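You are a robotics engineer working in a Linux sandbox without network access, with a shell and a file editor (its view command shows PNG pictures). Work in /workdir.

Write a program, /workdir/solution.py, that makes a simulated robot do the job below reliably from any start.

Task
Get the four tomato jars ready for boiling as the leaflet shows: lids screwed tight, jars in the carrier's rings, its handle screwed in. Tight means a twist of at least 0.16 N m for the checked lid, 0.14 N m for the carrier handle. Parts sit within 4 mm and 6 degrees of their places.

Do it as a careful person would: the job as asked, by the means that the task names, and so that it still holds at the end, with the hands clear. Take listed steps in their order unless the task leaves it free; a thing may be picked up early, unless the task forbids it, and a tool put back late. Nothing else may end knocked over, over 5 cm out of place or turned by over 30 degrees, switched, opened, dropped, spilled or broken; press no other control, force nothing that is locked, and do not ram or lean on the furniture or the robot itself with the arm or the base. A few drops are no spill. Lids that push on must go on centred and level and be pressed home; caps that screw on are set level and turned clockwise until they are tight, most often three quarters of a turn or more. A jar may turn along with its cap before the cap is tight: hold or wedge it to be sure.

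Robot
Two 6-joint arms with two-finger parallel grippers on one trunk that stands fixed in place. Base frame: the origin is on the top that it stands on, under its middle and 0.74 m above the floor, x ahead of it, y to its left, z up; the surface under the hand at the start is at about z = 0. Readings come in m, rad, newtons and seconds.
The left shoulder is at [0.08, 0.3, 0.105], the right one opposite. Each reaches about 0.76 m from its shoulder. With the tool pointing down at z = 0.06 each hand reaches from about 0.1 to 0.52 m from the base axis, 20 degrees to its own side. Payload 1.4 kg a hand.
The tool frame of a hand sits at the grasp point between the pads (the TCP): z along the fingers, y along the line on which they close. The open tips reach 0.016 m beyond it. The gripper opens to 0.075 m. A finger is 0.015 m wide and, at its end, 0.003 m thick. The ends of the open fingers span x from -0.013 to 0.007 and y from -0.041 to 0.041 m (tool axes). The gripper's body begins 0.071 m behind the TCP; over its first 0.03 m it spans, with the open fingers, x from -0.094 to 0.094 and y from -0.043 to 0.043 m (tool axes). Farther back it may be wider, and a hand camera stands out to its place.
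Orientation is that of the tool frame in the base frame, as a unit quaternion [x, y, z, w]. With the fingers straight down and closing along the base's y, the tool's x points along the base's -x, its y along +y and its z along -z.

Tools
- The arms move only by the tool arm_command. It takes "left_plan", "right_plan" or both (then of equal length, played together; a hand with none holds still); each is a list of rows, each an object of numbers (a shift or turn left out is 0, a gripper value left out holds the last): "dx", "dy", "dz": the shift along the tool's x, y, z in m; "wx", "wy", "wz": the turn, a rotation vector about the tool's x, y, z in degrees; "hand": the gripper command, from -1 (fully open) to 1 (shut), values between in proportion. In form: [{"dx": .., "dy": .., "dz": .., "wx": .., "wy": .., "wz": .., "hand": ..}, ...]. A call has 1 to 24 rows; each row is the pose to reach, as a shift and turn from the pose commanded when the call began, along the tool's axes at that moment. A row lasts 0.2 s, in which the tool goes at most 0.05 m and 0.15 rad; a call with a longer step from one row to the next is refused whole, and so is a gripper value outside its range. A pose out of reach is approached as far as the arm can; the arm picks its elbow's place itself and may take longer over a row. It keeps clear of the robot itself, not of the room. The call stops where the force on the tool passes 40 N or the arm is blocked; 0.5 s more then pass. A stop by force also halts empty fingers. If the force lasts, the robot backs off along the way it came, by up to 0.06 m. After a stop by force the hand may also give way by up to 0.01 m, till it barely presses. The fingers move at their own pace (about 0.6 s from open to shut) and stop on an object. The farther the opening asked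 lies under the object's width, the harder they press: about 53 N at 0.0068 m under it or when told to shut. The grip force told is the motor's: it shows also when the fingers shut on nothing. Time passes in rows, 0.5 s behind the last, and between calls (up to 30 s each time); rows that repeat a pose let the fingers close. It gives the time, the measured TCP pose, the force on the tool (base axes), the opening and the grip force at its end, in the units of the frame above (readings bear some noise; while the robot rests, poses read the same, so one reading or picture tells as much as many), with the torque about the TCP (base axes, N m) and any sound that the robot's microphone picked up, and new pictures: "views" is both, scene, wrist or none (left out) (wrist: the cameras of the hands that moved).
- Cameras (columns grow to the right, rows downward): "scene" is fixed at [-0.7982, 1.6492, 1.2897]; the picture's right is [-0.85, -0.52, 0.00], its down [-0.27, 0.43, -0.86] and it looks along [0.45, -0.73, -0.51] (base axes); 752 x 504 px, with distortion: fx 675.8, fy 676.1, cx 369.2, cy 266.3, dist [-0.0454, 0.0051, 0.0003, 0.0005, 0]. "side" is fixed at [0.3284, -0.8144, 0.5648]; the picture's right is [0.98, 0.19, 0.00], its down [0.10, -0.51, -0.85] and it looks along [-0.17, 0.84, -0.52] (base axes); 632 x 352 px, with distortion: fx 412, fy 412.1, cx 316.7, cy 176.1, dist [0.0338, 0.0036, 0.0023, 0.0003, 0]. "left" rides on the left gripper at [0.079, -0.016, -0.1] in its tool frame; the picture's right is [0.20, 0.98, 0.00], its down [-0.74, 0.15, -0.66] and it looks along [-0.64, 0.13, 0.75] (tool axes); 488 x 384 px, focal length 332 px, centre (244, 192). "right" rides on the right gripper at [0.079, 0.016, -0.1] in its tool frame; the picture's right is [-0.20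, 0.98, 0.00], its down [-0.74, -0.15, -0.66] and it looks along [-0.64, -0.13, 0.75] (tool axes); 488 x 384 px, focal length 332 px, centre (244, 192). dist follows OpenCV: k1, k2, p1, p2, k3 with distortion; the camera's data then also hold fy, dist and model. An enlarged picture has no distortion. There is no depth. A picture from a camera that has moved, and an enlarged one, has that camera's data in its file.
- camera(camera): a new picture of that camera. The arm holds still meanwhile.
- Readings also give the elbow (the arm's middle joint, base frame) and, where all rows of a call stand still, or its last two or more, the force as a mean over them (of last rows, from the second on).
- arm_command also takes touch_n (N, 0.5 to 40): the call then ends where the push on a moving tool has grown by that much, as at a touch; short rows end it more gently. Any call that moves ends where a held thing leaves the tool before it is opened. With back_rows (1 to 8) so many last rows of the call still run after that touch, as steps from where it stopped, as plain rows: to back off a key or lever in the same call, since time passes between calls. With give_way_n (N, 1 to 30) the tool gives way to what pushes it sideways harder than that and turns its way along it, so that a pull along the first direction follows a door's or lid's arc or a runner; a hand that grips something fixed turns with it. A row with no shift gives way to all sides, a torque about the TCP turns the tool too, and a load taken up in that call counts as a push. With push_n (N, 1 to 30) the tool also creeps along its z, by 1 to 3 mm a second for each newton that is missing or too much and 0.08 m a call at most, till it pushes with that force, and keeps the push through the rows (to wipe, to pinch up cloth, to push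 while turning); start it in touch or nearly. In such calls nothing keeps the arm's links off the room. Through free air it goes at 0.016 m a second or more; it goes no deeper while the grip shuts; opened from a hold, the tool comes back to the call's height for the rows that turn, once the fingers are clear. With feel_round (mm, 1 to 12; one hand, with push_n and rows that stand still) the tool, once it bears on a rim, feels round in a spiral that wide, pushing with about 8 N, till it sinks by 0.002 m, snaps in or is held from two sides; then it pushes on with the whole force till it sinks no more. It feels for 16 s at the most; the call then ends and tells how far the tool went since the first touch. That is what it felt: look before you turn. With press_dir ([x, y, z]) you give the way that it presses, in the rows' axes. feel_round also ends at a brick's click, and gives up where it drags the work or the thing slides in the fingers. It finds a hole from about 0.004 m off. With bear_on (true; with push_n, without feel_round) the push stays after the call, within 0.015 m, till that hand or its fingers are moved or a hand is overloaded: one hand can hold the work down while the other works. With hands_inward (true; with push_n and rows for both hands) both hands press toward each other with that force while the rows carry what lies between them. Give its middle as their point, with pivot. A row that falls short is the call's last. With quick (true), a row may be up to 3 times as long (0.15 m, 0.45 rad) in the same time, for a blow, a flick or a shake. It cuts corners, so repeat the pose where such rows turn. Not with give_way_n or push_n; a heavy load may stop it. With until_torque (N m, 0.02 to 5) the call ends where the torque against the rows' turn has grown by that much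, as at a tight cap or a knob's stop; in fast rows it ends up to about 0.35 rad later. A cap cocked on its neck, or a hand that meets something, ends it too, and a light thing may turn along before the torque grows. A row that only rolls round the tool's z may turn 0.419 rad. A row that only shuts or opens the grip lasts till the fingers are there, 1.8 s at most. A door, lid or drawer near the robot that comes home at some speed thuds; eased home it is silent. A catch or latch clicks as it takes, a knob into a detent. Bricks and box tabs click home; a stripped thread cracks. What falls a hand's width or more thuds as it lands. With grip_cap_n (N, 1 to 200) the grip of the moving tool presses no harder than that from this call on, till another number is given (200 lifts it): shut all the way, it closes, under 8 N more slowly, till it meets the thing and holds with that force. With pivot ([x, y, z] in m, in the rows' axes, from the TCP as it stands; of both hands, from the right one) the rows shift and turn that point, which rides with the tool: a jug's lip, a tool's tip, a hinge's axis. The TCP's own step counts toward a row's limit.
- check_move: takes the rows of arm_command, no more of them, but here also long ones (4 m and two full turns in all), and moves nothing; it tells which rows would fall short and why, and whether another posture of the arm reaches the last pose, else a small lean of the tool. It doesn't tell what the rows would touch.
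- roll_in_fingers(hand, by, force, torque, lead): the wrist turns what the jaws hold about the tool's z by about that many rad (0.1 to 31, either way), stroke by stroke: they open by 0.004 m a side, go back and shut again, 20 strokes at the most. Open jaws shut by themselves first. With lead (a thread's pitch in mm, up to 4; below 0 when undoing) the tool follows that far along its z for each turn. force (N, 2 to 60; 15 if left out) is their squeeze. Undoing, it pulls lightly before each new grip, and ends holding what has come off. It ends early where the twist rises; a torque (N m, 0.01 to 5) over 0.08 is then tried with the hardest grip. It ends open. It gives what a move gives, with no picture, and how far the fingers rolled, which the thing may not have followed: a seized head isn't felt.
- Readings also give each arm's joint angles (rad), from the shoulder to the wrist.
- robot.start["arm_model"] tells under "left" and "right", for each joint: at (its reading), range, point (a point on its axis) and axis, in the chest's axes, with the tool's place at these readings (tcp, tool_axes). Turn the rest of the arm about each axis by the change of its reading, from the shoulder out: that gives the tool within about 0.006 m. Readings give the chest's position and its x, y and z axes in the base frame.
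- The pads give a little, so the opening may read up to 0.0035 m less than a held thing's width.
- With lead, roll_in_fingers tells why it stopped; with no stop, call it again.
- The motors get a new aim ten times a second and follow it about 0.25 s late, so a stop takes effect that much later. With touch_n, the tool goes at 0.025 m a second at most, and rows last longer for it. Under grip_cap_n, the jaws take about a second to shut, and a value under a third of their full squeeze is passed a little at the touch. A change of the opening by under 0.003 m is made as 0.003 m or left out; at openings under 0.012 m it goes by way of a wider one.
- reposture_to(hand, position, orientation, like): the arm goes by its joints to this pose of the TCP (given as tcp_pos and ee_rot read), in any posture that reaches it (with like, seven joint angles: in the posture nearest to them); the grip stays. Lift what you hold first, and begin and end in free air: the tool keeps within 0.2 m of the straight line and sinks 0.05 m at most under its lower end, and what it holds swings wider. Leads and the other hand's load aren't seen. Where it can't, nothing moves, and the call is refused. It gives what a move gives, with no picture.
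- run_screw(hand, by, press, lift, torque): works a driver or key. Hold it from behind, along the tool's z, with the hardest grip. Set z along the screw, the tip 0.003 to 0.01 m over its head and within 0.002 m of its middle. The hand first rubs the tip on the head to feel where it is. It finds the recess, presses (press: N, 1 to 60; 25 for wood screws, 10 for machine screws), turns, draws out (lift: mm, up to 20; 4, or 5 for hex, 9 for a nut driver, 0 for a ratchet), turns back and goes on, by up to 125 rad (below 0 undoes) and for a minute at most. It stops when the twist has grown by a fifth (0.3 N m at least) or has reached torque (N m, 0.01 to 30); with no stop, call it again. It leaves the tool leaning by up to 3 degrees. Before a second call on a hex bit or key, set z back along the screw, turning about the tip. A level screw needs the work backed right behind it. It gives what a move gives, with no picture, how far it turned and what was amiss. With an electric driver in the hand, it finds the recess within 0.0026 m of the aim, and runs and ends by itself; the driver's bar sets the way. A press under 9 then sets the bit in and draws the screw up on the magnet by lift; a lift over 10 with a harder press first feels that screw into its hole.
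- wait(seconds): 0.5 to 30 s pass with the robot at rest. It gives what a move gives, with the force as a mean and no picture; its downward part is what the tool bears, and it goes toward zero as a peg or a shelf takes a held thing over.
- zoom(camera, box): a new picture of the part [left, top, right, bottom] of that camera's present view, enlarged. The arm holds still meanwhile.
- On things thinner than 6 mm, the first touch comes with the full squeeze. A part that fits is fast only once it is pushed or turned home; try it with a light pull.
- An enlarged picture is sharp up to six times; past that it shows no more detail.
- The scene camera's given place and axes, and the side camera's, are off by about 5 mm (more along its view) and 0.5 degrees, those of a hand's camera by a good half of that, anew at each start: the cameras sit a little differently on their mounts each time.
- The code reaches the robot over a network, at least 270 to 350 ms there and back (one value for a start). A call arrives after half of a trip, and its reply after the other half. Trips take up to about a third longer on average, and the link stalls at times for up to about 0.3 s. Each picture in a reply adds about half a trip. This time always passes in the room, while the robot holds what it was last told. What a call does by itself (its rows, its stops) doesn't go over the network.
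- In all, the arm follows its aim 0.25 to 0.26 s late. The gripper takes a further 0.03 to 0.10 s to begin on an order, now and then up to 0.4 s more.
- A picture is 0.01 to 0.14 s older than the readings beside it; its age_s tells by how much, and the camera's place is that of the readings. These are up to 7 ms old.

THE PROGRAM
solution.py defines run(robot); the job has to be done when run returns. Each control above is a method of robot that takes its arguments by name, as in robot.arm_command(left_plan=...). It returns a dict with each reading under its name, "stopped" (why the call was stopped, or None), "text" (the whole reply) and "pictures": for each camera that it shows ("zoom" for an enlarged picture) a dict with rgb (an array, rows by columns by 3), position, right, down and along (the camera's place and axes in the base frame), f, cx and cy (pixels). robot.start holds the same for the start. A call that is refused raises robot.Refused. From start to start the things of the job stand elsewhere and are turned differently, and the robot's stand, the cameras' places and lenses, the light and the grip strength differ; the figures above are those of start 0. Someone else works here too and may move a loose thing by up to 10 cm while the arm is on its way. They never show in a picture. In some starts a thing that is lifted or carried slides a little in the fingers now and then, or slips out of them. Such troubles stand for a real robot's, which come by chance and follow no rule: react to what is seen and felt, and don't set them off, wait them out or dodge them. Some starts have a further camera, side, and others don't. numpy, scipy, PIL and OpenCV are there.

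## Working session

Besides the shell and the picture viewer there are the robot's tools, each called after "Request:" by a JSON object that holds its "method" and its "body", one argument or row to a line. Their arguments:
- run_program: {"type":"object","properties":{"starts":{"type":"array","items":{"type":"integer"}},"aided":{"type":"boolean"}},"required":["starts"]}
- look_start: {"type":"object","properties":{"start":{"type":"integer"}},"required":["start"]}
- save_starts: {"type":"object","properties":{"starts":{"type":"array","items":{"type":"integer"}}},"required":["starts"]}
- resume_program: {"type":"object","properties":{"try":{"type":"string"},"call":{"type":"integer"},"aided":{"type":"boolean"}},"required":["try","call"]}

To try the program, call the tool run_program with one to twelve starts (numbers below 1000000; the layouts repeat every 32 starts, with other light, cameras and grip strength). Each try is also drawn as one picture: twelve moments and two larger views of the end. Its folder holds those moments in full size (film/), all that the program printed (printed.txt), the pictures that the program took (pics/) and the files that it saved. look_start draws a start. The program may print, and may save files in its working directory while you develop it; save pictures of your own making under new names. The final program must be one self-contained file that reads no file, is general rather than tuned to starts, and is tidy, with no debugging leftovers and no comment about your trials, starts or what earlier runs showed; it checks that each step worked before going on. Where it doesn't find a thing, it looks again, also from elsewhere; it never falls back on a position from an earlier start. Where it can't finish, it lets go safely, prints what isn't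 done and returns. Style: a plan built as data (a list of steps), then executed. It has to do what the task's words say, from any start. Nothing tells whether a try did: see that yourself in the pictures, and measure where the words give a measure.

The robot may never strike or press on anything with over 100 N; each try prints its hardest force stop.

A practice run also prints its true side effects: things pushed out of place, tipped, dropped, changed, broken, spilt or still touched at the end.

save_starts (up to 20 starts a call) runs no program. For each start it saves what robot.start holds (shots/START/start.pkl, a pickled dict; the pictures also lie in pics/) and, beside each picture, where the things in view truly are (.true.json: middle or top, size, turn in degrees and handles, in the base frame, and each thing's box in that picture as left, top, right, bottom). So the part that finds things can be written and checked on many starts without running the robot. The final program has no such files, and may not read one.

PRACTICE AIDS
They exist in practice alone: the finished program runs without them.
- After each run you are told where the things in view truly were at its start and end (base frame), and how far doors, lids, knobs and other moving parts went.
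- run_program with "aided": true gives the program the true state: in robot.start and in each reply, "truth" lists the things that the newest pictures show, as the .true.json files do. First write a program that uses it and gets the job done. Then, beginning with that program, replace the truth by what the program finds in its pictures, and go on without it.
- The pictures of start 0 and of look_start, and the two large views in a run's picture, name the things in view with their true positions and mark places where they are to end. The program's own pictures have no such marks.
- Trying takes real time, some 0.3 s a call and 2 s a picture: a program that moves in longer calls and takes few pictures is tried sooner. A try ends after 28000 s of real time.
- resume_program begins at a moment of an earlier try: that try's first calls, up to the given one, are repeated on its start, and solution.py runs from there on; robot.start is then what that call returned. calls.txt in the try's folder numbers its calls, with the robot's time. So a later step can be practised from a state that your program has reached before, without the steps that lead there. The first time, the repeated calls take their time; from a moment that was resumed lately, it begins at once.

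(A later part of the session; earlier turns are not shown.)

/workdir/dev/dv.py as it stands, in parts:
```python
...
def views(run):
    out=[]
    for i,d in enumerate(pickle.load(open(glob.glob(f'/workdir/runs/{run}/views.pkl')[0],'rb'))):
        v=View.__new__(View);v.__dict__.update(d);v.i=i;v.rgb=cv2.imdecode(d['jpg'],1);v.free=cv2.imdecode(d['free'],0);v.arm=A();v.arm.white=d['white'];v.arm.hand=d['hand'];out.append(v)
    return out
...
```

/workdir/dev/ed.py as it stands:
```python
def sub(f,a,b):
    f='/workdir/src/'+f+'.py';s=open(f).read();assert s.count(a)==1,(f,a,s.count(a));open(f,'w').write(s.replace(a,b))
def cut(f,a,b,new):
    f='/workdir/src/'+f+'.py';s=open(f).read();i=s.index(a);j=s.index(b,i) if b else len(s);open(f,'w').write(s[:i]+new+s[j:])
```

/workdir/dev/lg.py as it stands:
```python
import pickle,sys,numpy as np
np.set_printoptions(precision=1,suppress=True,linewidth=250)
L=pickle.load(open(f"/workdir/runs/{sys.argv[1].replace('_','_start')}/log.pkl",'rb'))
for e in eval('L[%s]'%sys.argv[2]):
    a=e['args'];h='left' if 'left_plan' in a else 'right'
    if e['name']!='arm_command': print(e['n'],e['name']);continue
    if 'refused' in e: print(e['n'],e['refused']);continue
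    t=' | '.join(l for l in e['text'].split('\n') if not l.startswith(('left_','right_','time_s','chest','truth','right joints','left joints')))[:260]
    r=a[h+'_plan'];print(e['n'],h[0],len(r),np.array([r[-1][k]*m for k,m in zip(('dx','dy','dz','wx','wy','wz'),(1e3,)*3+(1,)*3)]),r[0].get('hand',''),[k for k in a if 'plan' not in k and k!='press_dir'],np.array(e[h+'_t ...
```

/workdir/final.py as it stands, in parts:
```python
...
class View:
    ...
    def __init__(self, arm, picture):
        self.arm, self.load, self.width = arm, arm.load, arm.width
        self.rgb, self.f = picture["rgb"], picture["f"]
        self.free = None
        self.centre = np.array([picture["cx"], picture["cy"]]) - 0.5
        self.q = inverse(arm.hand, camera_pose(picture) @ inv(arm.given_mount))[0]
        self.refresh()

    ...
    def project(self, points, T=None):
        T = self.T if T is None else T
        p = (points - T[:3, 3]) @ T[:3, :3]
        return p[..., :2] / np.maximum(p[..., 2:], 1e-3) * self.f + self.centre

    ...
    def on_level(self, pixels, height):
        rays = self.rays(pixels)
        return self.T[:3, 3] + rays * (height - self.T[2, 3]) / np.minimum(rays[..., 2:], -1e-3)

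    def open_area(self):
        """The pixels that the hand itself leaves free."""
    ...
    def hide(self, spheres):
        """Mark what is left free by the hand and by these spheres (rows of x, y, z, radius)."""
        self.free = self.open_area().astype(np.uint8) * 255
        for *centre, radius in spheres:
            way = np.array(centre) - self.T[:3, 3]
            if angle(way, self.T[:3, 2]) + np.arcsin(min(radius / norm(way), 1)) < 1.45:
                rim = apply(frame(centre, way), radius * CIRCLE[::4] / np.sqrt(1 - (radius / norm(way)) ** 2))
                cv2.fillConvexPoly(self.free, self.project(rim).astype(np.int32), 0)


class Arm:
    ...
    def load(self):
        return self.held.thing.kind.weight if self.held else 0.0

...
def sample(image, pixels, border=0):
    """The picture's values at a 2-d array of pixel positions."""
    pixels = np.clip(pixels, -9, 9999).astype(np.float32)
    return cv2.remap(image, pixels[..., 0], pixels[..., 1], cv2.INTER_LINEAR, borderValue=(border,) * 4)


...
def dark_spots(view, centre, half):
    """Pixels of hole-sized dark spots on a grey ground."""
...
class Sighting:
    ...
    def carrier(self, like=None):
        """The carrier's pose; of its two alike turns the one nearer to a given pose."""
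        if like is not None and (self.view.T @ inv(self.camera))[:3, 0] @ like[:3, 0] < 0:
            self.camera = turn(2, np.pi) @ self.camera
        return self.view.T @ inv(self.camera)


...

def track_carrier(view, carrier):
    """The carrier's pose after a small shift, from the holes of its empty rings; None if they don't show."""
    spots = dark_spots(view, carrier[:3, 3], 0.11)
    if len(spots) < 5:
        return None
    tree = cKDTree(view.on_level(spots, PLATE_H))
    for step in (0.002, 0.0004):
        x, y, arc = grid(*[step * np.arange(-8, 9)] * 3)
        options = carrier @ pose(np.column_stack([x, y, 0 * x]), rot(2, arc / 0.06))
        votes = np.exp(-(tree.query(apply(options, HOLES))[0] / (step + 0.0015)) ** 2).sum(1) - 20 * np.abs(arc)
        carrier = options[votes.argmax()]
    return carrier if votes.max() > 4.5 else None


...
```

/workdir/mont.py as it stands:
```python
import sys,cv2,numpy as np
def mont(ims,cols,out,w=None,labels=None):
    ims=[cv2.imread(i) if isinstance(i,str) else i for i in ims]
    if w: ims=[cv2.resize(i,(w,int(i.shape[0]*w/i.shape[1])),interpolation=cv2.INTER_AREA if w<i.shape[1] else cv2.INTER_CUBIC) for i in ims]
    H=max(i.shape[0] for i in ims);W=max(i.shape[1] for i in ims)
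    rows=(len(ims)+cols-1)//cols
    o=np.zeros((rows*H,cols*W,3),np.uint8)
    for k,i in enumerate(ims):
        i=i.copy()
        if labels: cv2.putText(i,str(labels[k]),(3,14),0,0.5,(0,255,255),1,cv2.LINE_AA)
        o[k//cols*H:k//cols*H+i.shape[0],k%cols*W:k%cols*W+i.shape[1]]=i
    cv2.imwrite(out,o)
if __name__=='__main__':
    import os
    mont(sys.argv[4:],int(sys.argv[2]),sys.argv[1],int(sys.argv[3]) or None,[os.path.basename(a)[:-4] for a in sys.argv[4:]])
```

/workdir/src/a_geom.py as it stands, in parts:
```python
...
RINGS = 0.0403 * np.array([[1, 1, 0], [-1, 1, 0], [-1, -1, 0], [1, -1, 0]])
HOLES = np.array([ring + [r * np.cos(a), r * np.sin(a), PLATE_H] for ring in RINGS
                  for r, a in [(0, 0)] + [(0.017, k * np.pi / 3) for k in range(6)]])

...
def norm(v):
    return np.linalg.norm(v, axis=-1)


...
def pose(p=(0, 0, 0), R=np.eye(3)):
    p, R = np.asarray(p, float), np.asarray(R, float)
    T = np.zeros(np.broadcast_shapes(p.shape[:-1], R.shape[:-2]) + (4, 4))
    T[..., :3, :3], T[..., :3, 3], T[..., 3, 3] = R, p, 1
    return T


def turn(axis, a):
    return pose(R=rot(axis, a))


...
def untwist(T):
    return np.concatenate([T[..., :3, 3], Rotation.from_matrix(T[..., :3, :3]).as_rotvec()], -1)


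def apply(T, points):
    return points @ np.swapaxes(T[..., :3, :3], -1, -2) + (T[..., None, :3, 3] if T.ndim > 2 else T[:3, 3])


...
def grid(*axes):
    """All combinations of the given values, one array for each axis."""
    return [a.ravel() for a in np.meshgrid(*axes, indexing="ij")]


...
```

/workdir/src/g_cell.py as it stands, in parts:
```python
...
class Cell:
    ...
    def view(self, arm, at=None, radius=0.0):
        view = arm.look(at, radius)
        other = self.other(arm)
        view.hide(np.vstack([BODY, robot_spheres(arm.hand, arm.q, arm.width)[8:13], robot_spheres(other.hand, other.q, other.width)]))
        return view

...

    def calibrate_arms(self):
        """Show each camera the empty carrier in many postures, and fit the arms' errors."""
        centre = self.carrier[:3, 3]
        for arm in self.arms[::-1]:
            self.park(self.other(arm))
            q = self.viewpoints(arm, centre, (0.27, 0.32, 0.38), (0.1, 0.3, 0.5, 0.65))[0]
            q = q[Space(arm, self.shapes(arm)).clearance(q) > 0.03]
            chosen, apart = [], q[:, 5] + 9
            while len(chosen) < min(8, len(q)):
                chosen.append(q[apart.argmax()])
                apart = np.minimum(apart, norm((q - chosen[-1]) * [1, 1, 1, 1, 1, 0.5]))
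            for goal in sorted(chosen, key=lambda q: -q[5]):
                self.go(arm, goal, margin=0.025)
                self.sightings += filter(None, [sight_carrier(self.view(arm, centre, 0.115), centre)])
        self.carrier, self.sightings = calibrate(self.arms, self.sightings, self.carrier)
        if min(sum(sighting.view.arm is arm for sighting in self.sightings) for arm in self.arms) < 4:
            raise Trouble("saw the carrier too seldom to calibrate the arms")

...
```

```bash
cd /workdir; sed -n '51,57p;86,98p;109,125p' runs/025_start5/notes.txt | cut -c1-210; echo; sed -n '27,44p;69,80p;93,125p' runs/025_start29/notes.txt | cut -c1-200
```

```text
 351.6 c177 v65 ring [0.8 1.2 0. ]
 360.7 c181 v67 inspect jar[214 478  54] t0 h-107 err[-0.9 -2.1  3.1] tt0 ty96 2 2 0.77
 360.7 c181 v67 plan jar[214 478  54] t0 h-107 err[-0.9 -2.1  3.1] tt0 ty96 0.95 left 0 None
 368.6 c184 v68 last look jar[215 478  54] t1 h-111 err[-0.2 -1.6  3.2] tt0 ty96 True
 375.5 c188 v68 at grip l[214.3 476.1  68.1] F[-1.7 -0.3 -1.8] M-0.03 w71.9 g0 off[ 0.4  0.7 -0.1] 0.3deg
 376.8 c189 v68 closed l[214.1 475.9  68. ] F[0.8 1.4 1.4] M-0.01 w55.4 g51
 379.0 c190 v68 TROUBLE stand jar 4 in its ring the left arm has no room for the jar
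 660.0 c337 v122 STEP stand jar 4 in its ring
 667.6 c340 v123 ring [-0.4 -0.9 -0.4]
 679.6 c345 v125 inspect jar[146  -9  44] t0 h-120 err[ 0.8 -3.3  2.8] tt0 ty-110 2 1 0.31
 683.3 c347 v126 inspect jar[146  -9  43] t0 h-165 err[ 0.7 -2.6  2.2] tt0 ty-110 3 2 0.5
 683.3 c347 v126 plan jar[146  -9  43] t0 h-165 err[ 0.7 -2.6  2.2] tt0 ty-110 0.98 right 4 None
 686.8 c349 v127 last look jar[147  -9  44] t0 h-168 err[ 1.9 -2.6  2.5] tt0 ty-110 True
 690.8 c350 v127 at grip r[144.3  -6.6  58.7] F[0.8 0.3 2. ] M0.06 w71.9 g0 off[-0.1  0.7  0.2] 0.4deg
 692.0 c351 v127 closed r[144.6  -6.6  58.1] F[-1.6 -3.2 -0.4] M-0.05 w54.8 g49
 704.5 c355 v128 in hand jar[293 137 117] t2 h9 err[-2.2 -1.7 14.1] tt0 ty102 False [-0.  0.  0.  0. -0.  0.]
 711.8 c361 v128 hover r[301.6 138.2  92.9] F[ 1.2  6.8 -0.8] M0.05 w54.5 g47 off[-0.7 -0.1 -0.7] 0.3deg
 715.4 c363 v128 down r[302.3 137.   76.6] F[-1.7  5.1 10.4] M-0.08 w54.5 g47 off[ 0.  -1.3 12. ] 1.2deg
 732.4 c364 v128 felt r[299.5 133.4  76.2] F[-0.9  3.3  9.4] M0.01 w54.5 g47 off[-2.7 -4.9 11.6] 4.8deg the right tool went since the first touch: [-0.0016, -0.0038, 0.0007]
 732.4 c364 v128 TROUBLE stand jar 4 in its ring the jar did not go into its place
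 867.3 c432 v153 STEP stand jar 4 in its ring
 870.9 c434 v154 ring [ 1.2 -0.8  0.8]
 885.0 c439 v156 inspect jar[172  18  44] t0 h-140 err[ 0.6 -2.5  3.1] tt0 ty-124 2 1 0.33
 889.3 c441 v157 inspect jar[171  18  43] t0 h-154 err[ 0.1 -1.6  2. ] tt0 ty-124 3 2 0.51
 889.3 c441 v157 plan jar[171  18  43] t0 h-154 err[ 0.1 -1.6  2. ] tt0 ty-124 0.98 right 4 None
 893.0 c443 v158 last look jar[172  19  43] t1 h-151 err[ 0.6 -1.5  1.7] tt0 ty-124 True
 899.2 c446 v158 at grip r[168.6  19.9  58. ] F[3.9 4.3 0. ] M0.01 w74.6 g0 off[-0.4  0.1  0.3] 0.5deg
 900.4 c447 v158 closed r[168.5  20.1  57.9] F[-1.9 -2.   0.1] M-0.01 w55.1 g53
 911.2 c451 v159 in hand jar[296 138 115] t1 h26 err[ 1.8 -3.1  1.1] tt1 ty84 False [ 0.  0. -0.  0.  0.  0.]
 915.2 c454 v159 hover r[302.5 139.1  93.9] F[ 2.7 10.7 -0.4] M0.03 w55.1 g52 off[-0.1  0.2 -0.4] 0.3deg
 919.3 c456 v159 down r[304.3 138.7  64.6] F[-1.3  4.6  9.9] M-0.06 w55.1 g52 off[ 1.7 -0.3 -0.7] 0.9deg
 933.3 c463 v161 inspect jar[299 140  54] t0 h-172 err[ 0.2 -1.5  3.7] tt0 ty83 2 1 0.35
 937.4 c465 v162 inspect jar[300 140  53] t0 h-149 err[ 0.7 -1.9  2.6] tt0 ty83 3 2 0.51
 937.4 c465 v162 confirm jar[300 140  53] t0 h-149 err[ 0.7 -1.9  2.6] tt0 ty83 True True [0.4 1.1 2.6]
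 937.4 c465 v162 MARK
 946.4 c469 v164 inspect handle[ 450 -125   22] t84 h-127 err[ 0.9 -0.5  2.2] tt83 ty-40 2 2 0.59
 946.4 c469 v164 plan handle[ 450 -125   22] t84 h-127 err[ 0.9 -0.5  2.2] tt83 ty-40 0.52 right 7 None

 287.0 c128 v51 ring [2.  0.4 0.4]
 330.1 c133 v53 inspect jar[361 214  28] t89 h88 err[-1.4  1.4  0.1] tt90 ty178 2 2 0.53
 333.3 c135 v54 mouth jar[361 214  29] t91 h-92 err[-0.8  0.8  0.7] tt90 ty178 0.12 0.7
 333.3 c135 v54 plan jar[361 214  29] t91 h-92 err[-0.8  0.8  0.7] tt90 ty178 3.14 right 12 [ 120 -128   41] [   0    0 1000]
 355.0 c138 v55 last look jar[363 214  25] t93 h-92 err[ 0.6  0.7 -2.9] tt90 ty178 True
 365.5 c145 v55 at grip r[361.3 203.2  20.6] F[ 6.4  7.5 -0.3] M0.02 w72.0 g0 off[-0.6 -0.3 -2. ] 0.4deg
 366.8 c146 v55 closed r[361.3 202.9  20.3] F[ 5.5  8.2 -0.6] M0.07 w54.8 g46
 379.2 c150 v56 in hand jar[ 119 -130  133] t2 h6 err[ 3.7  0.9 -2.2] tt1 ty-37 False [0. 0. 0. 0. 0. 0.]
 382.9 c152 v56 TROUBLE stand jar 2 in its ring the jar was stopped on its way down
 387.0 c155 v57 in hand jar[ 118 -102  163] t1 h161 err[ 2.9  1.5 -2.3] tt4 ty-21 False [0. 0. 0. 0. 0. 0.]
 391.3 c157 v57 TROUBLE put the jar down the jar was stopped on its way down
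 396.8 c160 v58 in hand jar[ 117 -129  139] t1 h-54 err[ 3.2  1.4 -1.6] tt3 ty-37 False [0. 0. 0. 0. 0. 0.]
 400.5 c162 v58 TROUBLE put the jar down the jar was stopped on its way down
 402.4 c164 v59 in hand jar[ 120 -127  145] t1 h16 err[ 3.   1.  -2.5] tt2 ty-37 False [0. 0. 0. 0. 0. 0.]
 405.6 c165 v59 TROUBLE put the jar down the jar was stopped on its way down
 505.8 c218 v81 found lid[250 -72  18] t3 h119 err[-0.2  0.6  1.6] tt0 ty-90 0.91
 505.8 c218 v81 found lid[ 220 -210   14] t19 h-135 err[-0.4 -0.4 -0.6] tt20 ty-97 0.83
 505.8 c218 v81 found lid[ 298 -178   13] t3 h116 err[-0.  -0.5 -2.8] tt0 ty18 0.74
 638.7 c278 v99 ring [0.  0.4 0. ]
 677.0 c282 v101 inspect jar[145 345  31] t88 h-1 err[ 0.7 -0.5  2.9] tt90 ty89 2 2 0.49
 677.0 c282 v101 plan jar[145 345  31] t88 h-1 err[ 0.7 -0.5  2.9] tt90 ty89 3.28 left 10 [345 197  41] [   0    0 1000]
 693.0 c284 v102 last look jar[145 345  30] t88 h-0 err[ 1.3 -0.4  2.4] tt90 ty89 True
 698.9 c287 v102 at grip l[150.1 344.9  31.9] F[ 3.4  0.9 -1.1] M-0.05 w71.7 g0 off[-0.6 -0.2 -0.4] 0.3deg
 700.1 c288 v102 closed l[149.7 345.1  31.8] F[-0.9 -1.5  1.4] M-0.07 w54.8 g47
 705.8 c291 v103 in hand jar[340 198 153] t2 h-15 err[-1.8  1.5  0.4] tt175 ty139 False [0. 0. 0. 0. 0. 0.]
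 714.4 c297 v103 hover l[343.  197.3  57. ] F[ 3.4  0.4 -2.1] M0.01 w54.8 g47 off[-0.9 -0.3 -0.5] 0.2deg
 718.0 c299 v103 down l[349.8 194.7  44.1] F[-5.4  1.4  8.4] M0.01 w54.8 g47 off[ 5.9 -3.  -1.4] 2.6deg True
 729.2 c305 v105 inspect jar[355 190  45] t3 h159 err[ 3.3 -1.5  4. ] tt180 ty138 2 0 0.0
 732.5 c307 v106 inspect jar[352 190  48] t3 h158 err[ 0.3 -0.7  7. ] tt180 ty138 3 0 0.0
 732.5 c307 v106 TROUBLE stand jar 3 in its ring the jar is no longer where it was
 865.9 c376 v136 STEP stand jar 3 in its ring
 869.0 c378 v137 ring [ 0.8 -2.4  0.4]
 907.1 c382 v139 inspect jar[443 550  25] t90 h87 err[-0.4  3.7 -2.5] tt90 ty-3 2 2 0.45
 907.1 c382 v139 plan jar[443 550  25] t90 h87 err[-0.4  3.7 -2.5] tt90 ty-3 4.86 left 18 [270 422  38] [-500  866    0]
 927.0 c384 v140 last look jar[443 550  25] t90 h87 err[-0.4  3.7 -2.5] tt90 ty-3 False
 946.7 c388 v142 inspect jar[443 550  25] t93 h87 err[-0.2  4.1 -2.1] tt90 ty-3 2 2 0.45
 946.7 c388 v142 plan jar[443 550  25] t93 h87 err[-0.2  4.1 -2.1] tt90 ty-3 4.83 left 18 [270 422  38] [-500  866    0]
 965.4 c390 v143 last look jar[443 550  25] t93 h87 err[-0.2  4.1 -2.1] tt90 ty-3 False
 971.5 c393 v143 at grip l[443.3 547.5  23.8] F[-2.7 -1.  -0.5] M0.00 w71.7 g0 off[ 0.6  0.2 -0.3] 0.1deg
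 972.8 c394 v143 closed l[443.5 547.3  23.8] F[-4.4 -1.9  0.8] M0.02 w54.8 g47
 977.6 c397 v144 in hand jar[269 421 142] t90 h120 err[-174.3 -125.4  115.5] tt90 ty-3 True [ 3.7  0.  -0.7  0.   0.5  0. ]
 984.9 c402 v144 hover l[271.6 420.8  52.1] F[ 0.   0.5 -3. ] M0.06 w54.8 g47 off[ 0.6  0.6 -0.3] 0.2deg
 997.6 c410 v144 down l[265.9 420.2  28.5] F[-1.4 -2.4 28.6] M0.05 w54.8 g47 off[ -5.1   0.1 -11.8] 1.1deg True
1007.0 c416 v146 inspect jar[270 425  37] t94 h117 err[-173.5 -121.4    9.7] tt90 ty-3 2 2 0.42
1007.0 c416 v146 plan jar[270 425  37] t94 h117 err[-173.5 -121.4    9.7] tt90 ty-3 2.64 left 11 [270 397  51] [   0    0 1000]
1023.4 c418 v147 last look jar[268 422  38] t91 h119 err[-174.8 -124.2   11.4] tt90 ty-3 True
1031.5 c423 v147 at grip l[265.2 426.3  39.6] F[0.9 1.  1.4] M-0.03 w71.7 g0 off[-0.4 -0.3 -0.2] 0.3deg
1032.8 c424 v147 closed l[265.3 426.3  39.2] F[-1.1 -3.1  1. ] M0.07 w54.8 g47
1040.6 c427 v148 in hand jar[267 399 156] t2 h19 err[-85.3 207.6 114.8] tt180 ty138 False [0. 0. 0. 0. 0. 0.]
1049.0 c433 v148 hover l[269.2 397.   69.7] F[-0.6 -3.3 -4.4] M0.03 w54.8 g47 off[-0.  -0.3  1.4] 0.2deg
1052.5 c435 v148 down l[274.9 397.8  53.7] F[-2.9  0.4 11. ] M0.08 w54.8 g47 off[ 5.6  0.5 -2.6] 3.2deg True
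1066.3 c441 v150 inspect jar[278 395  53] t3 h173 err[-74.  203.5  11.8] tt180 ty138 2 1 0.39
1070.8 c443 v151 inspect jar[278 394  53] t3 h177 err[-74.2 203.4  11.6] tt180 ty138 3 2 0.56
1070.8 c443 v151 plan jar[278 394  53] t3 h177 err[-74.2 203.4  11.6] tt180 ty138 0.02 left 0 None
1077.6 c445 v152 last look jar[278 396  52] t2 h-173 err[-74.2 204.8  10.9] tt180 ty138 True
1082.5 c447 v152 at grip l[273.9 395.1  65.9] F[-0.9  0.5  2.5] M0.02 w71.6 g0 off[-0.3 -0.6  0.1] 0.2deg
1083.8 c448 v152 closed l[273.8 395.9  65.6] F[-1.2 -1.   1.4] M-0.01 w54.6 g47
1089.2 c451 v153 in hand jar[281 143 146] t0 h-37 err[-0.4 84.6 95.7] tt0 ty122 True [ 0.8  0.  -1.   0.  -0.   0. ]
1095.1 c455 v153 hover l[277.7 135.7  93.9] F[-2.9 -0.4 -5.1] M0.06 w54.8 g47 off[0.5 0.1 0. ] 0.2deg
1099.3 c457 v153 down l[275.7 134.1  63.3] F[ 2.   1.3 21.1] M-0.10 w54.8 g47 off[-1.5 -1.5 -1.5] 0.4deg
1107.3 c463 v155 inspect jar[279 138  52] t0 h144 err[-2.3 79.6  1.5] tt0 ty122 2 2 0.7
1107.3 c463 v155 confirm jar[279 138  52] t0 h144 err[-2.3 79.6  1.5] tt0 ty122 True True [-1.6 -1.   1.5]
1107.3 c463 v155 STEP stand jar 4 in its ring
```

```bash
cd /workdir; cat > dev/mv.py <<'E'
# when did things jump without being touched?
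import pickle,sys,glob,numpy as np
np.set_printoptions(precision=0,suppress=True,linewidth=250)
for d in sorted(glob.glob(f'/workdir/runs/{sys.argv[1]}_start*')):
    try: L=pickle.load(open(d+'/log.pkl','rb'))
    except Exception: continue
    last=None
    for e in L:
        if not e.get('pictures'): continue
        for x in e.get('truth') or []:
            if x['name']=='jar carrier':
                c=np.array(x['centre'])
                if last is not None and np.linalg.norm(c-last[0])>0.006:
                    mins=min(np.linalg.norm(np.array(f[h+'_tcp_pos'])-last[0]) for f in L[last[1]:e['n']+1] if 'left_tcp_pos' in f for h in('left','right'))
                    before=min(np.linalg.norm(np.array(f[h+'_tcp_pos'])-last[0]) for f in L[:last[1]+1] if 'left_tcp_pos' in f for h in('left','right'))
                    print(d[-12:],'calls',last[1],e['n'],'t',last[2],e['time_s'],last[0]*1e3,(c-last[0])*1e3,round(x['yaw']-last[3]),'tcp dist',round(mins*1e3),'before',round(before*1e3))
                last=(c,e['n'],e['time_s'],x['yaw'])
E
python3 dev/mv.py '0*'; sed -n '42,55p;81,92p;125,135p' runs/025_start29/notes.txt | grep -E "jar" | cut -c1-200
```

```text
 521.3 c223 v83 inspect jar[443 549  25] t93 h88 err[ 0.2  2.5 -1.5] tt90 ty-3 2 2 0.42
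 524.3 c225 v84 mouth jar[443 546  28] t92 h87 err[ 0.3 -0.2  1. ] tt90 ty-3 0.16 0.8
 524.3 c225 v84 found jar[443 546  28] t92 h87 err[ 0.3 -0.2  1. ] tt90 ty-3 0.51
 539.4 c231 v86 inspect jar[ 111 -133   43] t0 h-43 err[-0.1  0.3  1.6] tt0 ty-42 2 2 0.61
 539.4 c231 v86 found jar[ 111 -133   43] t0 h-43 err[-0.1  0.3  1.6] tt0 ty-42 0.46
 556.0 c240 v90 inspect jar[148 346  28] t86 h-3 err[ 3.9  0.7 -0.4] tt90 ty89 2 2 0.48
 557.8 c242 v91 mouth jar[147 344  31] t87 h-2 err[ 3.1 -1.5  2.6] tt90 ty89 0.02 0.06
 557.8 c242 v91 found jar[147 344  31] t87 h-2 err[ 3.1 -1.5  2.6] tt90 ty89 0.16
 838.7 c362 v130 inspect jar[443 548  26] t92 h87 err[ 0.   2.2 -0.9] tt90 ty-3 2 2 0.41
 841.9 c364 v131 mouth jar[443 550  25] t92 h87 err[-0.2  4.1 -2.4] tt90 ty-3 0.14 0.71
 841.9 c364 v131 found jar[443 550  25] t92 h87 err[-0.2  4.1 -2.4] tt90 ty-3 0.52
 864.1 c374 v135 inspect jar[361 196  53] t157 h28 err[ 9.2  4.9 11.5] tt180 ty138 2 2 0.6
 865.9 c376 v136 mouth jar[363 198  52] t152 h32 err[10.8  6.5 11.2] tt180 ty138 0.12 0.98
 865.9 c376 v136 found jar[363 198  52] t152 h32 err[10.8  6.5 11.2] tt180 ty138 0.23
1107.3 c463 v155 STEP stand jar 4 in its ring
1134.7 c469 v158 inspect jar[360 190  49] t164 h-14 err[ 7.6 -1.   8. ] tt180 ty138 2 2 0.71
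1134.7 c469 v158 plan jar[360 190  49] t164 h-14 err[ 7.6 -1.   8. ] tt180 ty138 5.31 right 20 [420  97  28] [-174  985    0]
1156.7 c472 v159 last look jar[360 187  46] t163 h-23 err[ 8.1 -3.7  4.6] tt180 ty138 True
1173.9 c481 v160 in hand jar[417  94  96] t91 h100 err[ 0.2 -8.3  8.7] tt104 ty-40 True [ 0.5  0.  -3.7  0.   0.9  0. ]
1202.6 c497 v162 inspect jar[420  96  29] t88 h96 err[0.8 0.  1.2] tt90 ty6 2 2 0.61Traceback (most recent call last):
  File "/workdir/dev/mv.py", line 17, in <module>
    last=(c,e['n'],e['time_s'],x['yaw'])
                   ~^^^^^^^^^^
KeyError: 'time_s'
```

```bash
cd /workdir; sed -i "s/e\['time_s'\]/e.get('time_s')/g" dev/mv.py; python3 dev/mv.py '0*'; grep -h " mouth " runs/02*/notes.txt | awk '{print $(NF-1),$NF}' | tr '\n' ';'
```

```text
/015_start22 calls 671 743 t None None [262.  27.  16.] [6. 2. 0.] 7 tcp dist 123 before 65
/019_start15 calls 53 82 t None None [288.  69.  16.] [-3. -6.  0.] -2 tcp dist 86 before 84
/023_start17 calls 406 438 t None None [293. -87.  16.] [ 6. -1.  0.] 4 tcp dist 91 before 74
s/023_start8 calls 686 700 t None None [331. 133.  16.] [7. 0. 0.] 5 tcp dist 88 before 72
/025_start22 calls 95 98 t None None [262.  27.  16.] [68. 37.  0.] 0 tcp dist 101 before 179
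s/025_start7 calls 108 111 t None None [ 322. -145.   16.] [10. 75.  0.] 0 tcp dist 104 before 190
0.08 0.7;0.1 0.73;0.16 0.02;0.01 0.07;0.12 0.7;0.16 0.8;0.02 0.06;0.14 0.71;0.12 0.98;0.41 0.67;
```

```bash
cd /workdir/dev; cat ht2.py sv2.py x6.py; python3 ht2.py 025_29 :14; python3 sv2.py 025_29 | head -16; python3 lg.py 025_29 151:153; grep -h " base " ../runs/023*/notes.txt | awk '{print $NF}' | sort | uniq -c
```

```text
import pickle,sys,re,numpy as np
run=f"/workdir/runs/{sys.argv[1].replace('_','_start')}";L=pickle.load(open(run+"/log.pkl",'rb'))
R=[l for l in open(run+'/notes.txt') if ' rub ' in l]
print([l[20:120] for l in open(run+'/notes.txt') if ' plan handle' in l or ' closed' in l][-2:])
for l in eval('R[%s]'%sys.argv[2]):
    n=int(l.split()[1][1:]);e=L[n];T=e['truth'];h=[x for x in T if x['name']=='carrier handle'][0];c=[x for x in T if x['name']=='jar carrier'][0];a='left' if 'left_plan' in e['args'] else 'right'
    v=[' '.join(x.split()) for x in re.findall(r'\[([^\]]*)\]',l)[:3]]
    print(n,v[0],'|',v[2],'|',*((np.array(h['centre'])-[*c['centre'][:2],0])*1e3).round().astype(int),'t%d'%h['tilt'],'F',*np.round(e[a+'_force']).astype(int),'g%.0f'%e[a+'_grip_force'])
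from dv import *
import re
for r in sys.argv[1:]:
    run=r.replace('_','_start');V=views(run);L=pickle.load(open(f'/workdir/runs/{run}/log.pkl','rb'))
    l=[l for l in open(f'/workdir/runs/{run}/notes.txt') if ' stud [' in l][-1];k=int(l.split()[2][1:])-1
    near=np.array(re.findall(r'\[([^\]]*)\]',l)[0].split(),float)/1e3;near[2]=STUD_TOP;stud,sc=match_edges(V[k],STUD_END,near,.008);print(r,'%.2f'%sc,end=': ')
    for v in V[k+2:]:
        p,s=match_edges(v,SOCKET_END,stud,.018,V[k]);p2,s2=match_edges(v,SOCKET_END,stud-.007*Z,.018,V[k]);h=[x for x in v.truth if x['name']=='carrier handle'][0]
        z=h['centre'][2]*1e3
        print(f"{'IN%.0f '%z if z<90 else ''}{((p2 if z<86 else p)-stud)[0]*1e3:.1f},{((p2 if z<86 else p)-stud)[1]*1e3:.1f}({s*100:.0f}/{s2*100:.0f})t{h['tilt']}",end=' ')
    print()
from devrun import *
@runner
def run(cell):
    r=G['robot'];rise=.095
    if not any(a.held for a in cell.arms):
        carry_out(cell,make_plan()[:5]);places=seat_pose(cell,HANDLE,STUD)[None]
        trace('MARK')
        for i in range(3):
            try: arm=fetch(cell,cell.loose(HANDLE)[0],places,rise);break
            except Trouble as t: print(t);recover(cell)
        for k in range(4): cell.things.append(Thing(LID,seat_pose(cell,LID,k)));cell.things[-1].seat=k
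        cell.TT=bring_over(cell,arm,places,rise);trace('MARK')
    arm=[a for a in cell.arms if a.held][0]
    set_on_stud(cell,arm,cell.TT);print('seated')
['n handle[ 435 -219   20] t94 h-119 err[ 0.3 -0.1  1.3] tt93 ty-35 0.53 right 7 None\n', 'sed r[ 407.7 -274.2   17.4] F[ 3.6 -0.7 -1.1] M-0.01 w30.6 g52\n']
573 0. 0. | 0.5 1.3 5.7 | 0 1 91 t1 F -1 -2 1 g52
574 0. 0. | -0.9 1.6 5.4 | -1 2 91 t1 F 5 2 3 g51
577 0. 0. | 0.2 2. 6.3 | 0 0 92 t2 F 2 1 0 g52
578 0. 0. | -0.2 2.2 5.1 | 0 1 91 t2 F -5 -4 3 g52
579 0. 0. | -0.2 2.6 5.2 | 0 1 91 t2 F 1 -1 4 g52
582 0. 0. | -0. 2.7 5.7 | 0 0 91 t3 F 0 -1 1 g52
583 0. 0. | -0. 2.5 5.2 | 0 0 91 t3 F 2 0 4 g52
586 0. 0. | 0.7 2.3 6. | 0 0 91 t3 F 1 1 0 g51
587 0. 0. | 0.9 2.6 5.2 | 0 0 91 t3 F 0 0 3 g52
590 0. 0. | 0.8 0.7 5.8 | -1 -1 91 t3 F 1 0 1 g51
591 0. 0. | -1.2 1.8 5.2 | -1 -1 91 t3 F 1 -1 4 g52
594 0. 0. | 0.1 1.6 5.8 | -1 0 91 t3 F 1 1 1 g51
595 0. 0. | -0.3 2.1 5.2 | -1 0 91 t3 F 0 -1 4 g52
598 0. 0. | 0.4 1.6 5.8 | 0 0 92 t4 F -3 -1 0 g51
025_29 0.84: -0.1,1.6(38/34)t1 2.2,-1.1(34/30)t2 2.3,-1.8(34/28)t3 2.0,-2.6(36/30)t3 1.0,-3.7(33/27)t3 1.9,-2.1(32/28)t3 2.4,-1.8(32/26)t4 3.1,-4.3(31/25)t5 2.5,-3.2(34/26)t4 1.3,-2.7(30/28)t4 2.3,-0.5(33/29)t3 0.9,-2.9(32/27)t4 0.6,-3.9(32/29)t3 1.9,-1.1(32/28)t3 1.9,-1.4(33/28)t3 1.9,-1.8(33/27)t4 1.5,-2.7(32/28)t4 0.9,-2.1(35/28)t3 1.7,-2.1(34/28)t3 1.6,-1.8(32/26)t3 
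151 r 1 [ 0.9 -2.5  1.   0.1  1.5 -0.2]  [] [ 118.6 -121.5  148.7] [0.0, -1.1, -0.8] -0.06 0.0548 
152 r 7 [-61.8  -0.   52.   -0.    0.   -0. ]  [] [ 119.7 -120.9   93. ] [-1.2, -0.6, 0.9] -0.14 0.0548 right hand out of reach, approached as far as the arm can: row 6 (row 6: the arm would meet the robot's body; short by 0.013 m and 0.0 rad)
      8 False
      7 True
```

```bash
cd /workdir/dev; cat ed.py dv.py; cat > /tmp/e.py <<'E'
from ed import *
# carrier tracking
sub('a_geom','''HOLES = np.array([ring + [r * np.cos(a), r * np.sin(a), PLATE_H] for ring in RINGS
                  for r, a in [(0, 0)] + [(0.017, k * np.pi / 3) for k in range(6)]])''','''RING_HOLES = np.array([[r * np.cos(a), r * np.sin(a), PLATE_H] for r, a in [(0, 0)] + [(0.017, k * np.pi / 3) for k in range(6)]])
HOLES = (RINGS[:, None] + RING_HOLES).reshape(-1, 3)''')
cut('d_calib','def track_carrier','def calibrate','''def track_carrier(view, carrier, rings):
    """The carrier's likeliest pose after a shift; how many holes of these empty rings show there, and how many fail to."""
    spots = view.on_level(dark_spots(view, carrier[:3, 3], 0.2), PLATE_H)
    tree, holes = cKDTree(np.r_[spots, [Z]]), (rings[:, None] + RING_HOLES).reshape(-1, 3)

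    def best(options, blur):
        points = apply(options, holes)
        hit = np.exp(-(tree.query(points, distance_upper_bound=0.01)[0] / blur) ** 2)
        hits, misses = hit.sum(1), ((1 - hit) * (sample(view.free, view.project(points)) > 250)).sum(1)
        change = untwist(inv(carrier) @ options)
        k = np.argmax(hits - 0.5 * misses - 12 * norm(change[:, :3]) - 1.2 * np.abs(change[:, 5]))
        return options[k], hits[k], misses[k]
    turned = pose(R=carrier[:3, :3]) @ turn(2, rad(np.arange(-24, 25, 4)))
    options = pose(spots * [1, 1, 0])[:, None, None] @ turned[:, None] @ pose(-rings)
    found = best(np.r_[[carrier], options.reshape(-1, 4, 4)], 0.005)
    for step in (0.001, 0.0003):
        x, y, arc = grid(*[step * np.arange(-5, 6)] * 3)
        found = best(found[0] @ pose(np.column_stack([x, y, 0 * x]), rot(2, arc / 0.06)), 2 * step + 0.0013)
    return found


''')
E
python3 /tmp/e.py; cat > t41.py <<'E'
from dv import *
import time,glob,os
for d in sorted(glob.glob(f'/workdir/runs/{sys.argv[1]}')):
    run=os.path.basename(d);V=views(run);L=pickle.load(open(d+'/log.pkl','rb'));print(run)
    c0=[x for e in L for x in e.get('truth') or [] if x['name']=='jar carrier'][0];filled=[]
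    for l in open(d+'/notes.txt'):
        w=l.split()
        if len(w)<5: continue
        if w[3]=='confirm' and w[4].startswith('jar') and 'True True' in l: filled.append(np.array(l.split('jar[')[1].split(']')[0].split(),float)/1e3)
        if w[3]=='ring' or ' in hand jar' in l:
            v=V[int(w[2][1:])-1];n=int(w[1][1:]);c=[x for e in L[:n+1] for x in e.get('truth') or [] if x['name']=='jar carrier'][-1]
            C0=pose([*c0['centre'][:2],0],rot(2,rad(c0['yaw'])));C=pose([*c['centre'][:2],0],rot(2,rad(c['yaw'])))
            rings=np.array([r for r in RINGS if all(norm((apply(C,r)-f)[:2])>.02 for f in filled)])
            if not len(rings): continue
            if w[3]!='ring':
                at=np.array(l.split('jar[')[1].split(']')[0].split(),float)/1e3
                v.hide(np.vstack([JAR.spheres+[*p,0.002] for p in filled+[at]]))
            t=time.time();T,h,m=track_carrier(v,C0,rings);print('  ',w[3],len(rings),(untwist(inv(C)@T)[[0,1,5]]*[1e3,1e3,57]).round(1),'%.1f/%.1f'%(h,m),end='')
    print(round(time.time()-t,2))
E
python3 t41.py '025_*'
```

```text
def sub(f,a,b):
    f='/workdir/src/'+f+'.py';s=open(f).read();assert s.count(a)==1,(f,a,s.count(a));open(f,'w').write(s.replace(a,b))
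def cut(f,a,b,new):
    f='/workdir/src/'+f+'.py';s=open(f).read();i=s.index(a);j=s.index(b,i) if b else len(s);open(f,'w').write(s[:i]+new+s[j:])
"""views of a dev run"""
import sys,pickle,glob,time;sys.path[:0]=['/workdir','/workdir/src','/workdir/dev']
from j_main import *
from mont import mont
np.set_printoptions(precision=2,suppress=True,linewidth=190)
class A: pass
def views(run):
    out=[]
    for i,d in enumerate(pickle.load(open(glob.glob(f'/workdir/runs/{run}/views.pkl')[0],'rb'))):
        v=View.__new__(View);v.__dict__.update(d);v.i=i;v.rgb=cv2.imdecode(d['jpg'],1);v.free=cv2.imdecode(d['free'],0);v.arm=A();v.arm.white=d['white'];v.arm.hand=d['hand'];out.append(v)
    return out
def over(v,things=(),mask=True):
    im=np.ascontiguousarray(v.rgb[...,::-1]).copy()
    if mask: cv2.drawContours(im,cv2.findContours(v.free,cv2.RETR_LIST,cv2.CHAIN_APPROX_NONE)[0],-1,(255,200,0),1)
    for t in things:
        for p,_ in outline(t.model,apply(inv(t.T),v.T[:3,3])):
            for u in v.project(apply(t.T,p)): cv2.circle(im,(int(round(u[0])),int(round(u[1]))),1,(0,255,0),-1)
    return im
if __name__=='__main__':
    ims=[];lab=[]
    for a in sys.argv[2:]:
        r,ns=a.split(':');V=views(r.replace('_','_start'))
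        for n in eval('np.r_[%s]'%ns.replace('-',':')): ims.append(over(V[n]));lab.append(f'{r} {n}')
    c=int(sys.argv[1]);mont(ims,c,'/workdir/v/a.png',min(488,1500//c),lab)
025_start22Traceback (most recent call last):
  File "/tmp/e.py", line 1, in <module>
    from ed import *
ModuleNotFoundError: No module named 'ed'
Traceback (most recent call last):
  File "/workdir/dev/t41.py", line 18, in <module>
    t=time.time();T,h,m=track_carrier(v,C0,rings);print('  ',w[3],len(rings),(untwist(inv(C)@T)[[0,1,5]]*[1e3,1e3,57]).round(1),'%.1f/%.1f'%(h,m),end='')
                        ~~~~~~~~~~~~~^^^^^^^^^^^^
TypeError: track_carrier() takes 2 positional arguments but 3 were given
```

```bash
cd /workdir/dev; PYTHONPATH=. python3 /tmp/e.py; python3 t41.py '025_*'
```

```text
025_start22Traceback (most recent call last):
  File "/workdir/dev/t41.py", line 18, in <module>
    t=time.time();T,h,m=track_carrier(v,C0,rings);print('  ',w[3],len(rings),(untwist(inv(C)@T)[[0,1,5]]*[1e3,1e3,57]).round(1),'%.1f/%.1f'%(h,m),end='')
                        ~~~~~~~~~~~~~^^^^^^^^^^^^
  File "/workdir/src/d_calib.py", line 110, in track_carrier
    spots = view.on_level(dark_spots(view, carrier[:3, 3], 0.2), PLATE_H)
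                          ~~~~~~~~~~^^^^^^^^^^^^^^^^^^^^^^^^^^^
  File "/workdir/src/d_calib.py", line 33, in dark_spots
    seen = cv2.erode(sample(view.open_area().astype(np.float32), pixels), np.ones((11, 11))) > 0.99
                            ~~~~~~~~~~~~~~^^
  File "/workdir/src/c_arm.py", line 57, in open_area
    hull = hull[apply(inv(self.arm.mount), hull)[:, 2] > 0.01]
                          ^^^^^^^^^^^^^^
AttributeError: 'A' object has no attribute 'mount'
```

```bash
cd /workdir/dev; python3 - <<'E'
from ed import *
sub('d_calib','seen = cv2.erode(sample(view.open_area().astype(np.float32), pixels), np.ones((11, 11))) > 0.99','seen = cv2.erode(sample(view.free, pixels), np.ones((11, 11))) > 250')
E
python3 t41.py '025_*'
```

```text
025_start22
   ring 4 [-6.4 -1.4  0. ] 13.9/0.1Traceback (most recent call last):
  File "/workdir/dev/t41.py", line 17, in <module>
    v.hide(np.vstack([JAR.spheres+[*p,0.002] for p in filled+[at]]))
    ~~~~~~^^^^^^^^^^^^^^^^^^^^^^^^^^^^^^^^^^^^^^^^^^^^^^^^^^^^^^^^^^
  File "/workdir/src/c_arm.py", line 64, in hide
    self.free = self.open_area().astype(np.uint8) * 255
                ~~~~~~~~~~~~~~^^
  File "/workdir/src/c_arm.py", line 57, in open_area
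    hull = hull[apply(inv(self.arm.mount), hull)[:, 2] > 0.01]
                          ^^^^^^^^^^^^^^
AttributeError: 'A' object has no attribute 'mount'
```

```bash
cd /workdir/dev; python3 - <<'E'
from ed import *
sub('c_arm','''        self.free = None
        self.centre = np.array([picture["cx"], picture["cy"]]) - 0.5
''','''        self.centre = np.array([picture["cx"], picture["cy"]]) - 0.5
        self.free = self.open_area().astype(np.uint8) * 255
''')
sub('c_arm','''        """Mark what is left free by the hand and by these spheres (rows of x, y, z, radius)."""
        self.free = self.open_area().astype(np.uint8) * 255
''','''        """Mark the pixels that these spheres (rows of x, y, z, radius) cover."""
''')
E
python3 t41.py '025_*'
```

```text
025_start22
   ring 4 [-6.4 -1.4  0. ] 13.9/0.1   in 4 [ 0.3  1.5 -0.3] 8.3/1.7   ring 4 [1.9 0.8 0.2] 13.7/8.3   ring 3 [-79.5 -10.5  -5.2] 0.0/6.0   in 3 [-69.1 -11.6  -2.4] 0.0/5.0   ring 3 [-0.   0.8 -0.1] 5.0/0.0   in 3 [-0.   0.9 -0.1] 5.0/1.0   ring 3 [0.5 1.6 0.2] 13.8/0.2   in 3 [ 0.7  1.3 -0.3] 10.5/4.5   ring 2 [-173.3  -61.8    4.1] 1.0/4.0   in 2 [-75.7 -13.7  -1. ] 0.0/0.00.13
025_start26
   ring 4 [-0.6  0.5  0.3] 18.7/2.3   in 4 [-1.5  1.3  0.3] 10.8/2.2   ring 3 [-1.4  2.2  0.3] 12.8/2.2   in 3 [-0.6  0.4  0. ] 8.0/1.0   ring 2 [-2.2  1.5  0.3] 10.0/0.0   in 2 [-0.5  0.6  0. ] 9.5/0.5   ring 1 [-1.4 -0.4  0. ] 7.0/0.0   in 1 [-0.9  0.9  0.5] 3.0/1.00.12
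025_start29
   ring 4 [-0.1  1.4  0. ] 21.9/0.1   in 4 [-1.5  0.9  0. ] 11.8/0.2   ring 3 [-1.9  1.2  0. ] 7.0/0.0   in 3 [-16.   -0.5   0.7] 3.9/3.1   in 3 [ 1.7 -0.4 -0.3] 9.7/4.3   in 3 [-14.8   0.5  -0.3] 6.1/5.9   in 3 [-15.5  -1.6  -0.3] 6.1/5.9   ring 3 [-0.3  0.4  0. ] 11.0/8.0   in 3 [-1.   0.8  0. ] 11.9/1.1   ring 2 [-0.2  0.2  0. ] 11.9/0.1   in 2 [0. 0. 0.] 0.0/0.0   ring 2 [-0.8  2.3  0. ] 13.8/0.2   in 2 [0. 0. 0.] 0.0/0.0   in 2 [0. 0. 0.] 0.0/0.0   in 2 [-0.6 -0.6  0. ] 5.0/0.0   ring 1 [-0.3 -0.4  0. ] 7.0/0.0   in 1 [0. 0. 0.] 0.0/0.0   in 1 [ 5.7 -5.2  2.4] 0.0/0.0   in 1 [-0.7  0.1 -0.2] 3.9/0.10.12
025_start3
   ring 4 [-0.2  1.   0. ] 21.7/0.3   in 4 [ 0.1 -0.3  0. ] 12.8/3.2   ring 3 [-0.9 -0.5  0. ] 18.0/0.0   in 3 [-0.5  0.3  0.6] 10.5/0.5   ring 2 [ 0.8 -0.5  0. ] 13.0/0.0   in 2 [-2.1  0.   0.9] 5.9/0.1   ring 1 [-1.1 -0.8  0. ] 7.0/0.0   in 1 [-0.9 -0.6  0. ] 6.0/0.00.13
025_start5
   ring 4 [ 2.8 -0.2 -0.3] 23.5/1.5   in 4 [ 3.2 -0.4 -0.3] 10.7/5.3   ring 3 [ 2.2 -0.6 -0.3] 14.8/1.2   in 3 [ 2.5  1.  -0.6] 7.6/0.4   ring 2 [ 2.6  0.4 -0. ] 13.8/0.2   in 2 [ 3.3 -0.4 -0.3] 9.9/0.1   ring 1 [ 1.8 -0.6 -0. ] 7.0/0.0   in 1 [ 0.  0. -0.] 0.0/0.0   ring 1 [ 2.  -0.5 -0. ] 7.0/0.0   in 1 [ 0.  0. -0.] 0.0/0.0   ring 1 [ 2.3  0.5 -0. ] 7.0/0.0   in 1 [ 0.  0. -0.] 0.0/0.0   in 1 [ 4.3  0.8 -0.6] 3.9/0.1   ring 1 [ 1.7  1.  -0. ] 7.0/0.0   in 1 [ 0.  0. -0.] 0.0/0.00.12
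025_start7
   ring 4 [-1.9 75.6  0. ] 0.0/14.0   in 4 [ -8.4 -13.6   0.3] 2.9/4.1   ring 4 [-0.1 -0.1  0. ] 14.7/4.3   in 4 [-2.4 79.2  0.9] 7.0/0.0   ring 4 [-1.   0.1  0.3] 15.7/2.3   in 4 [-2.1 79.1  0.9] 7.0/0.0   ring 3 [-1.2  0.5  0. ] 12.9/2.1   in 3 [-1.9 75.6  0. ] 0.0/0.0   in 3 [-0.5  1.6  0. ] 12.1/3.90.21
```

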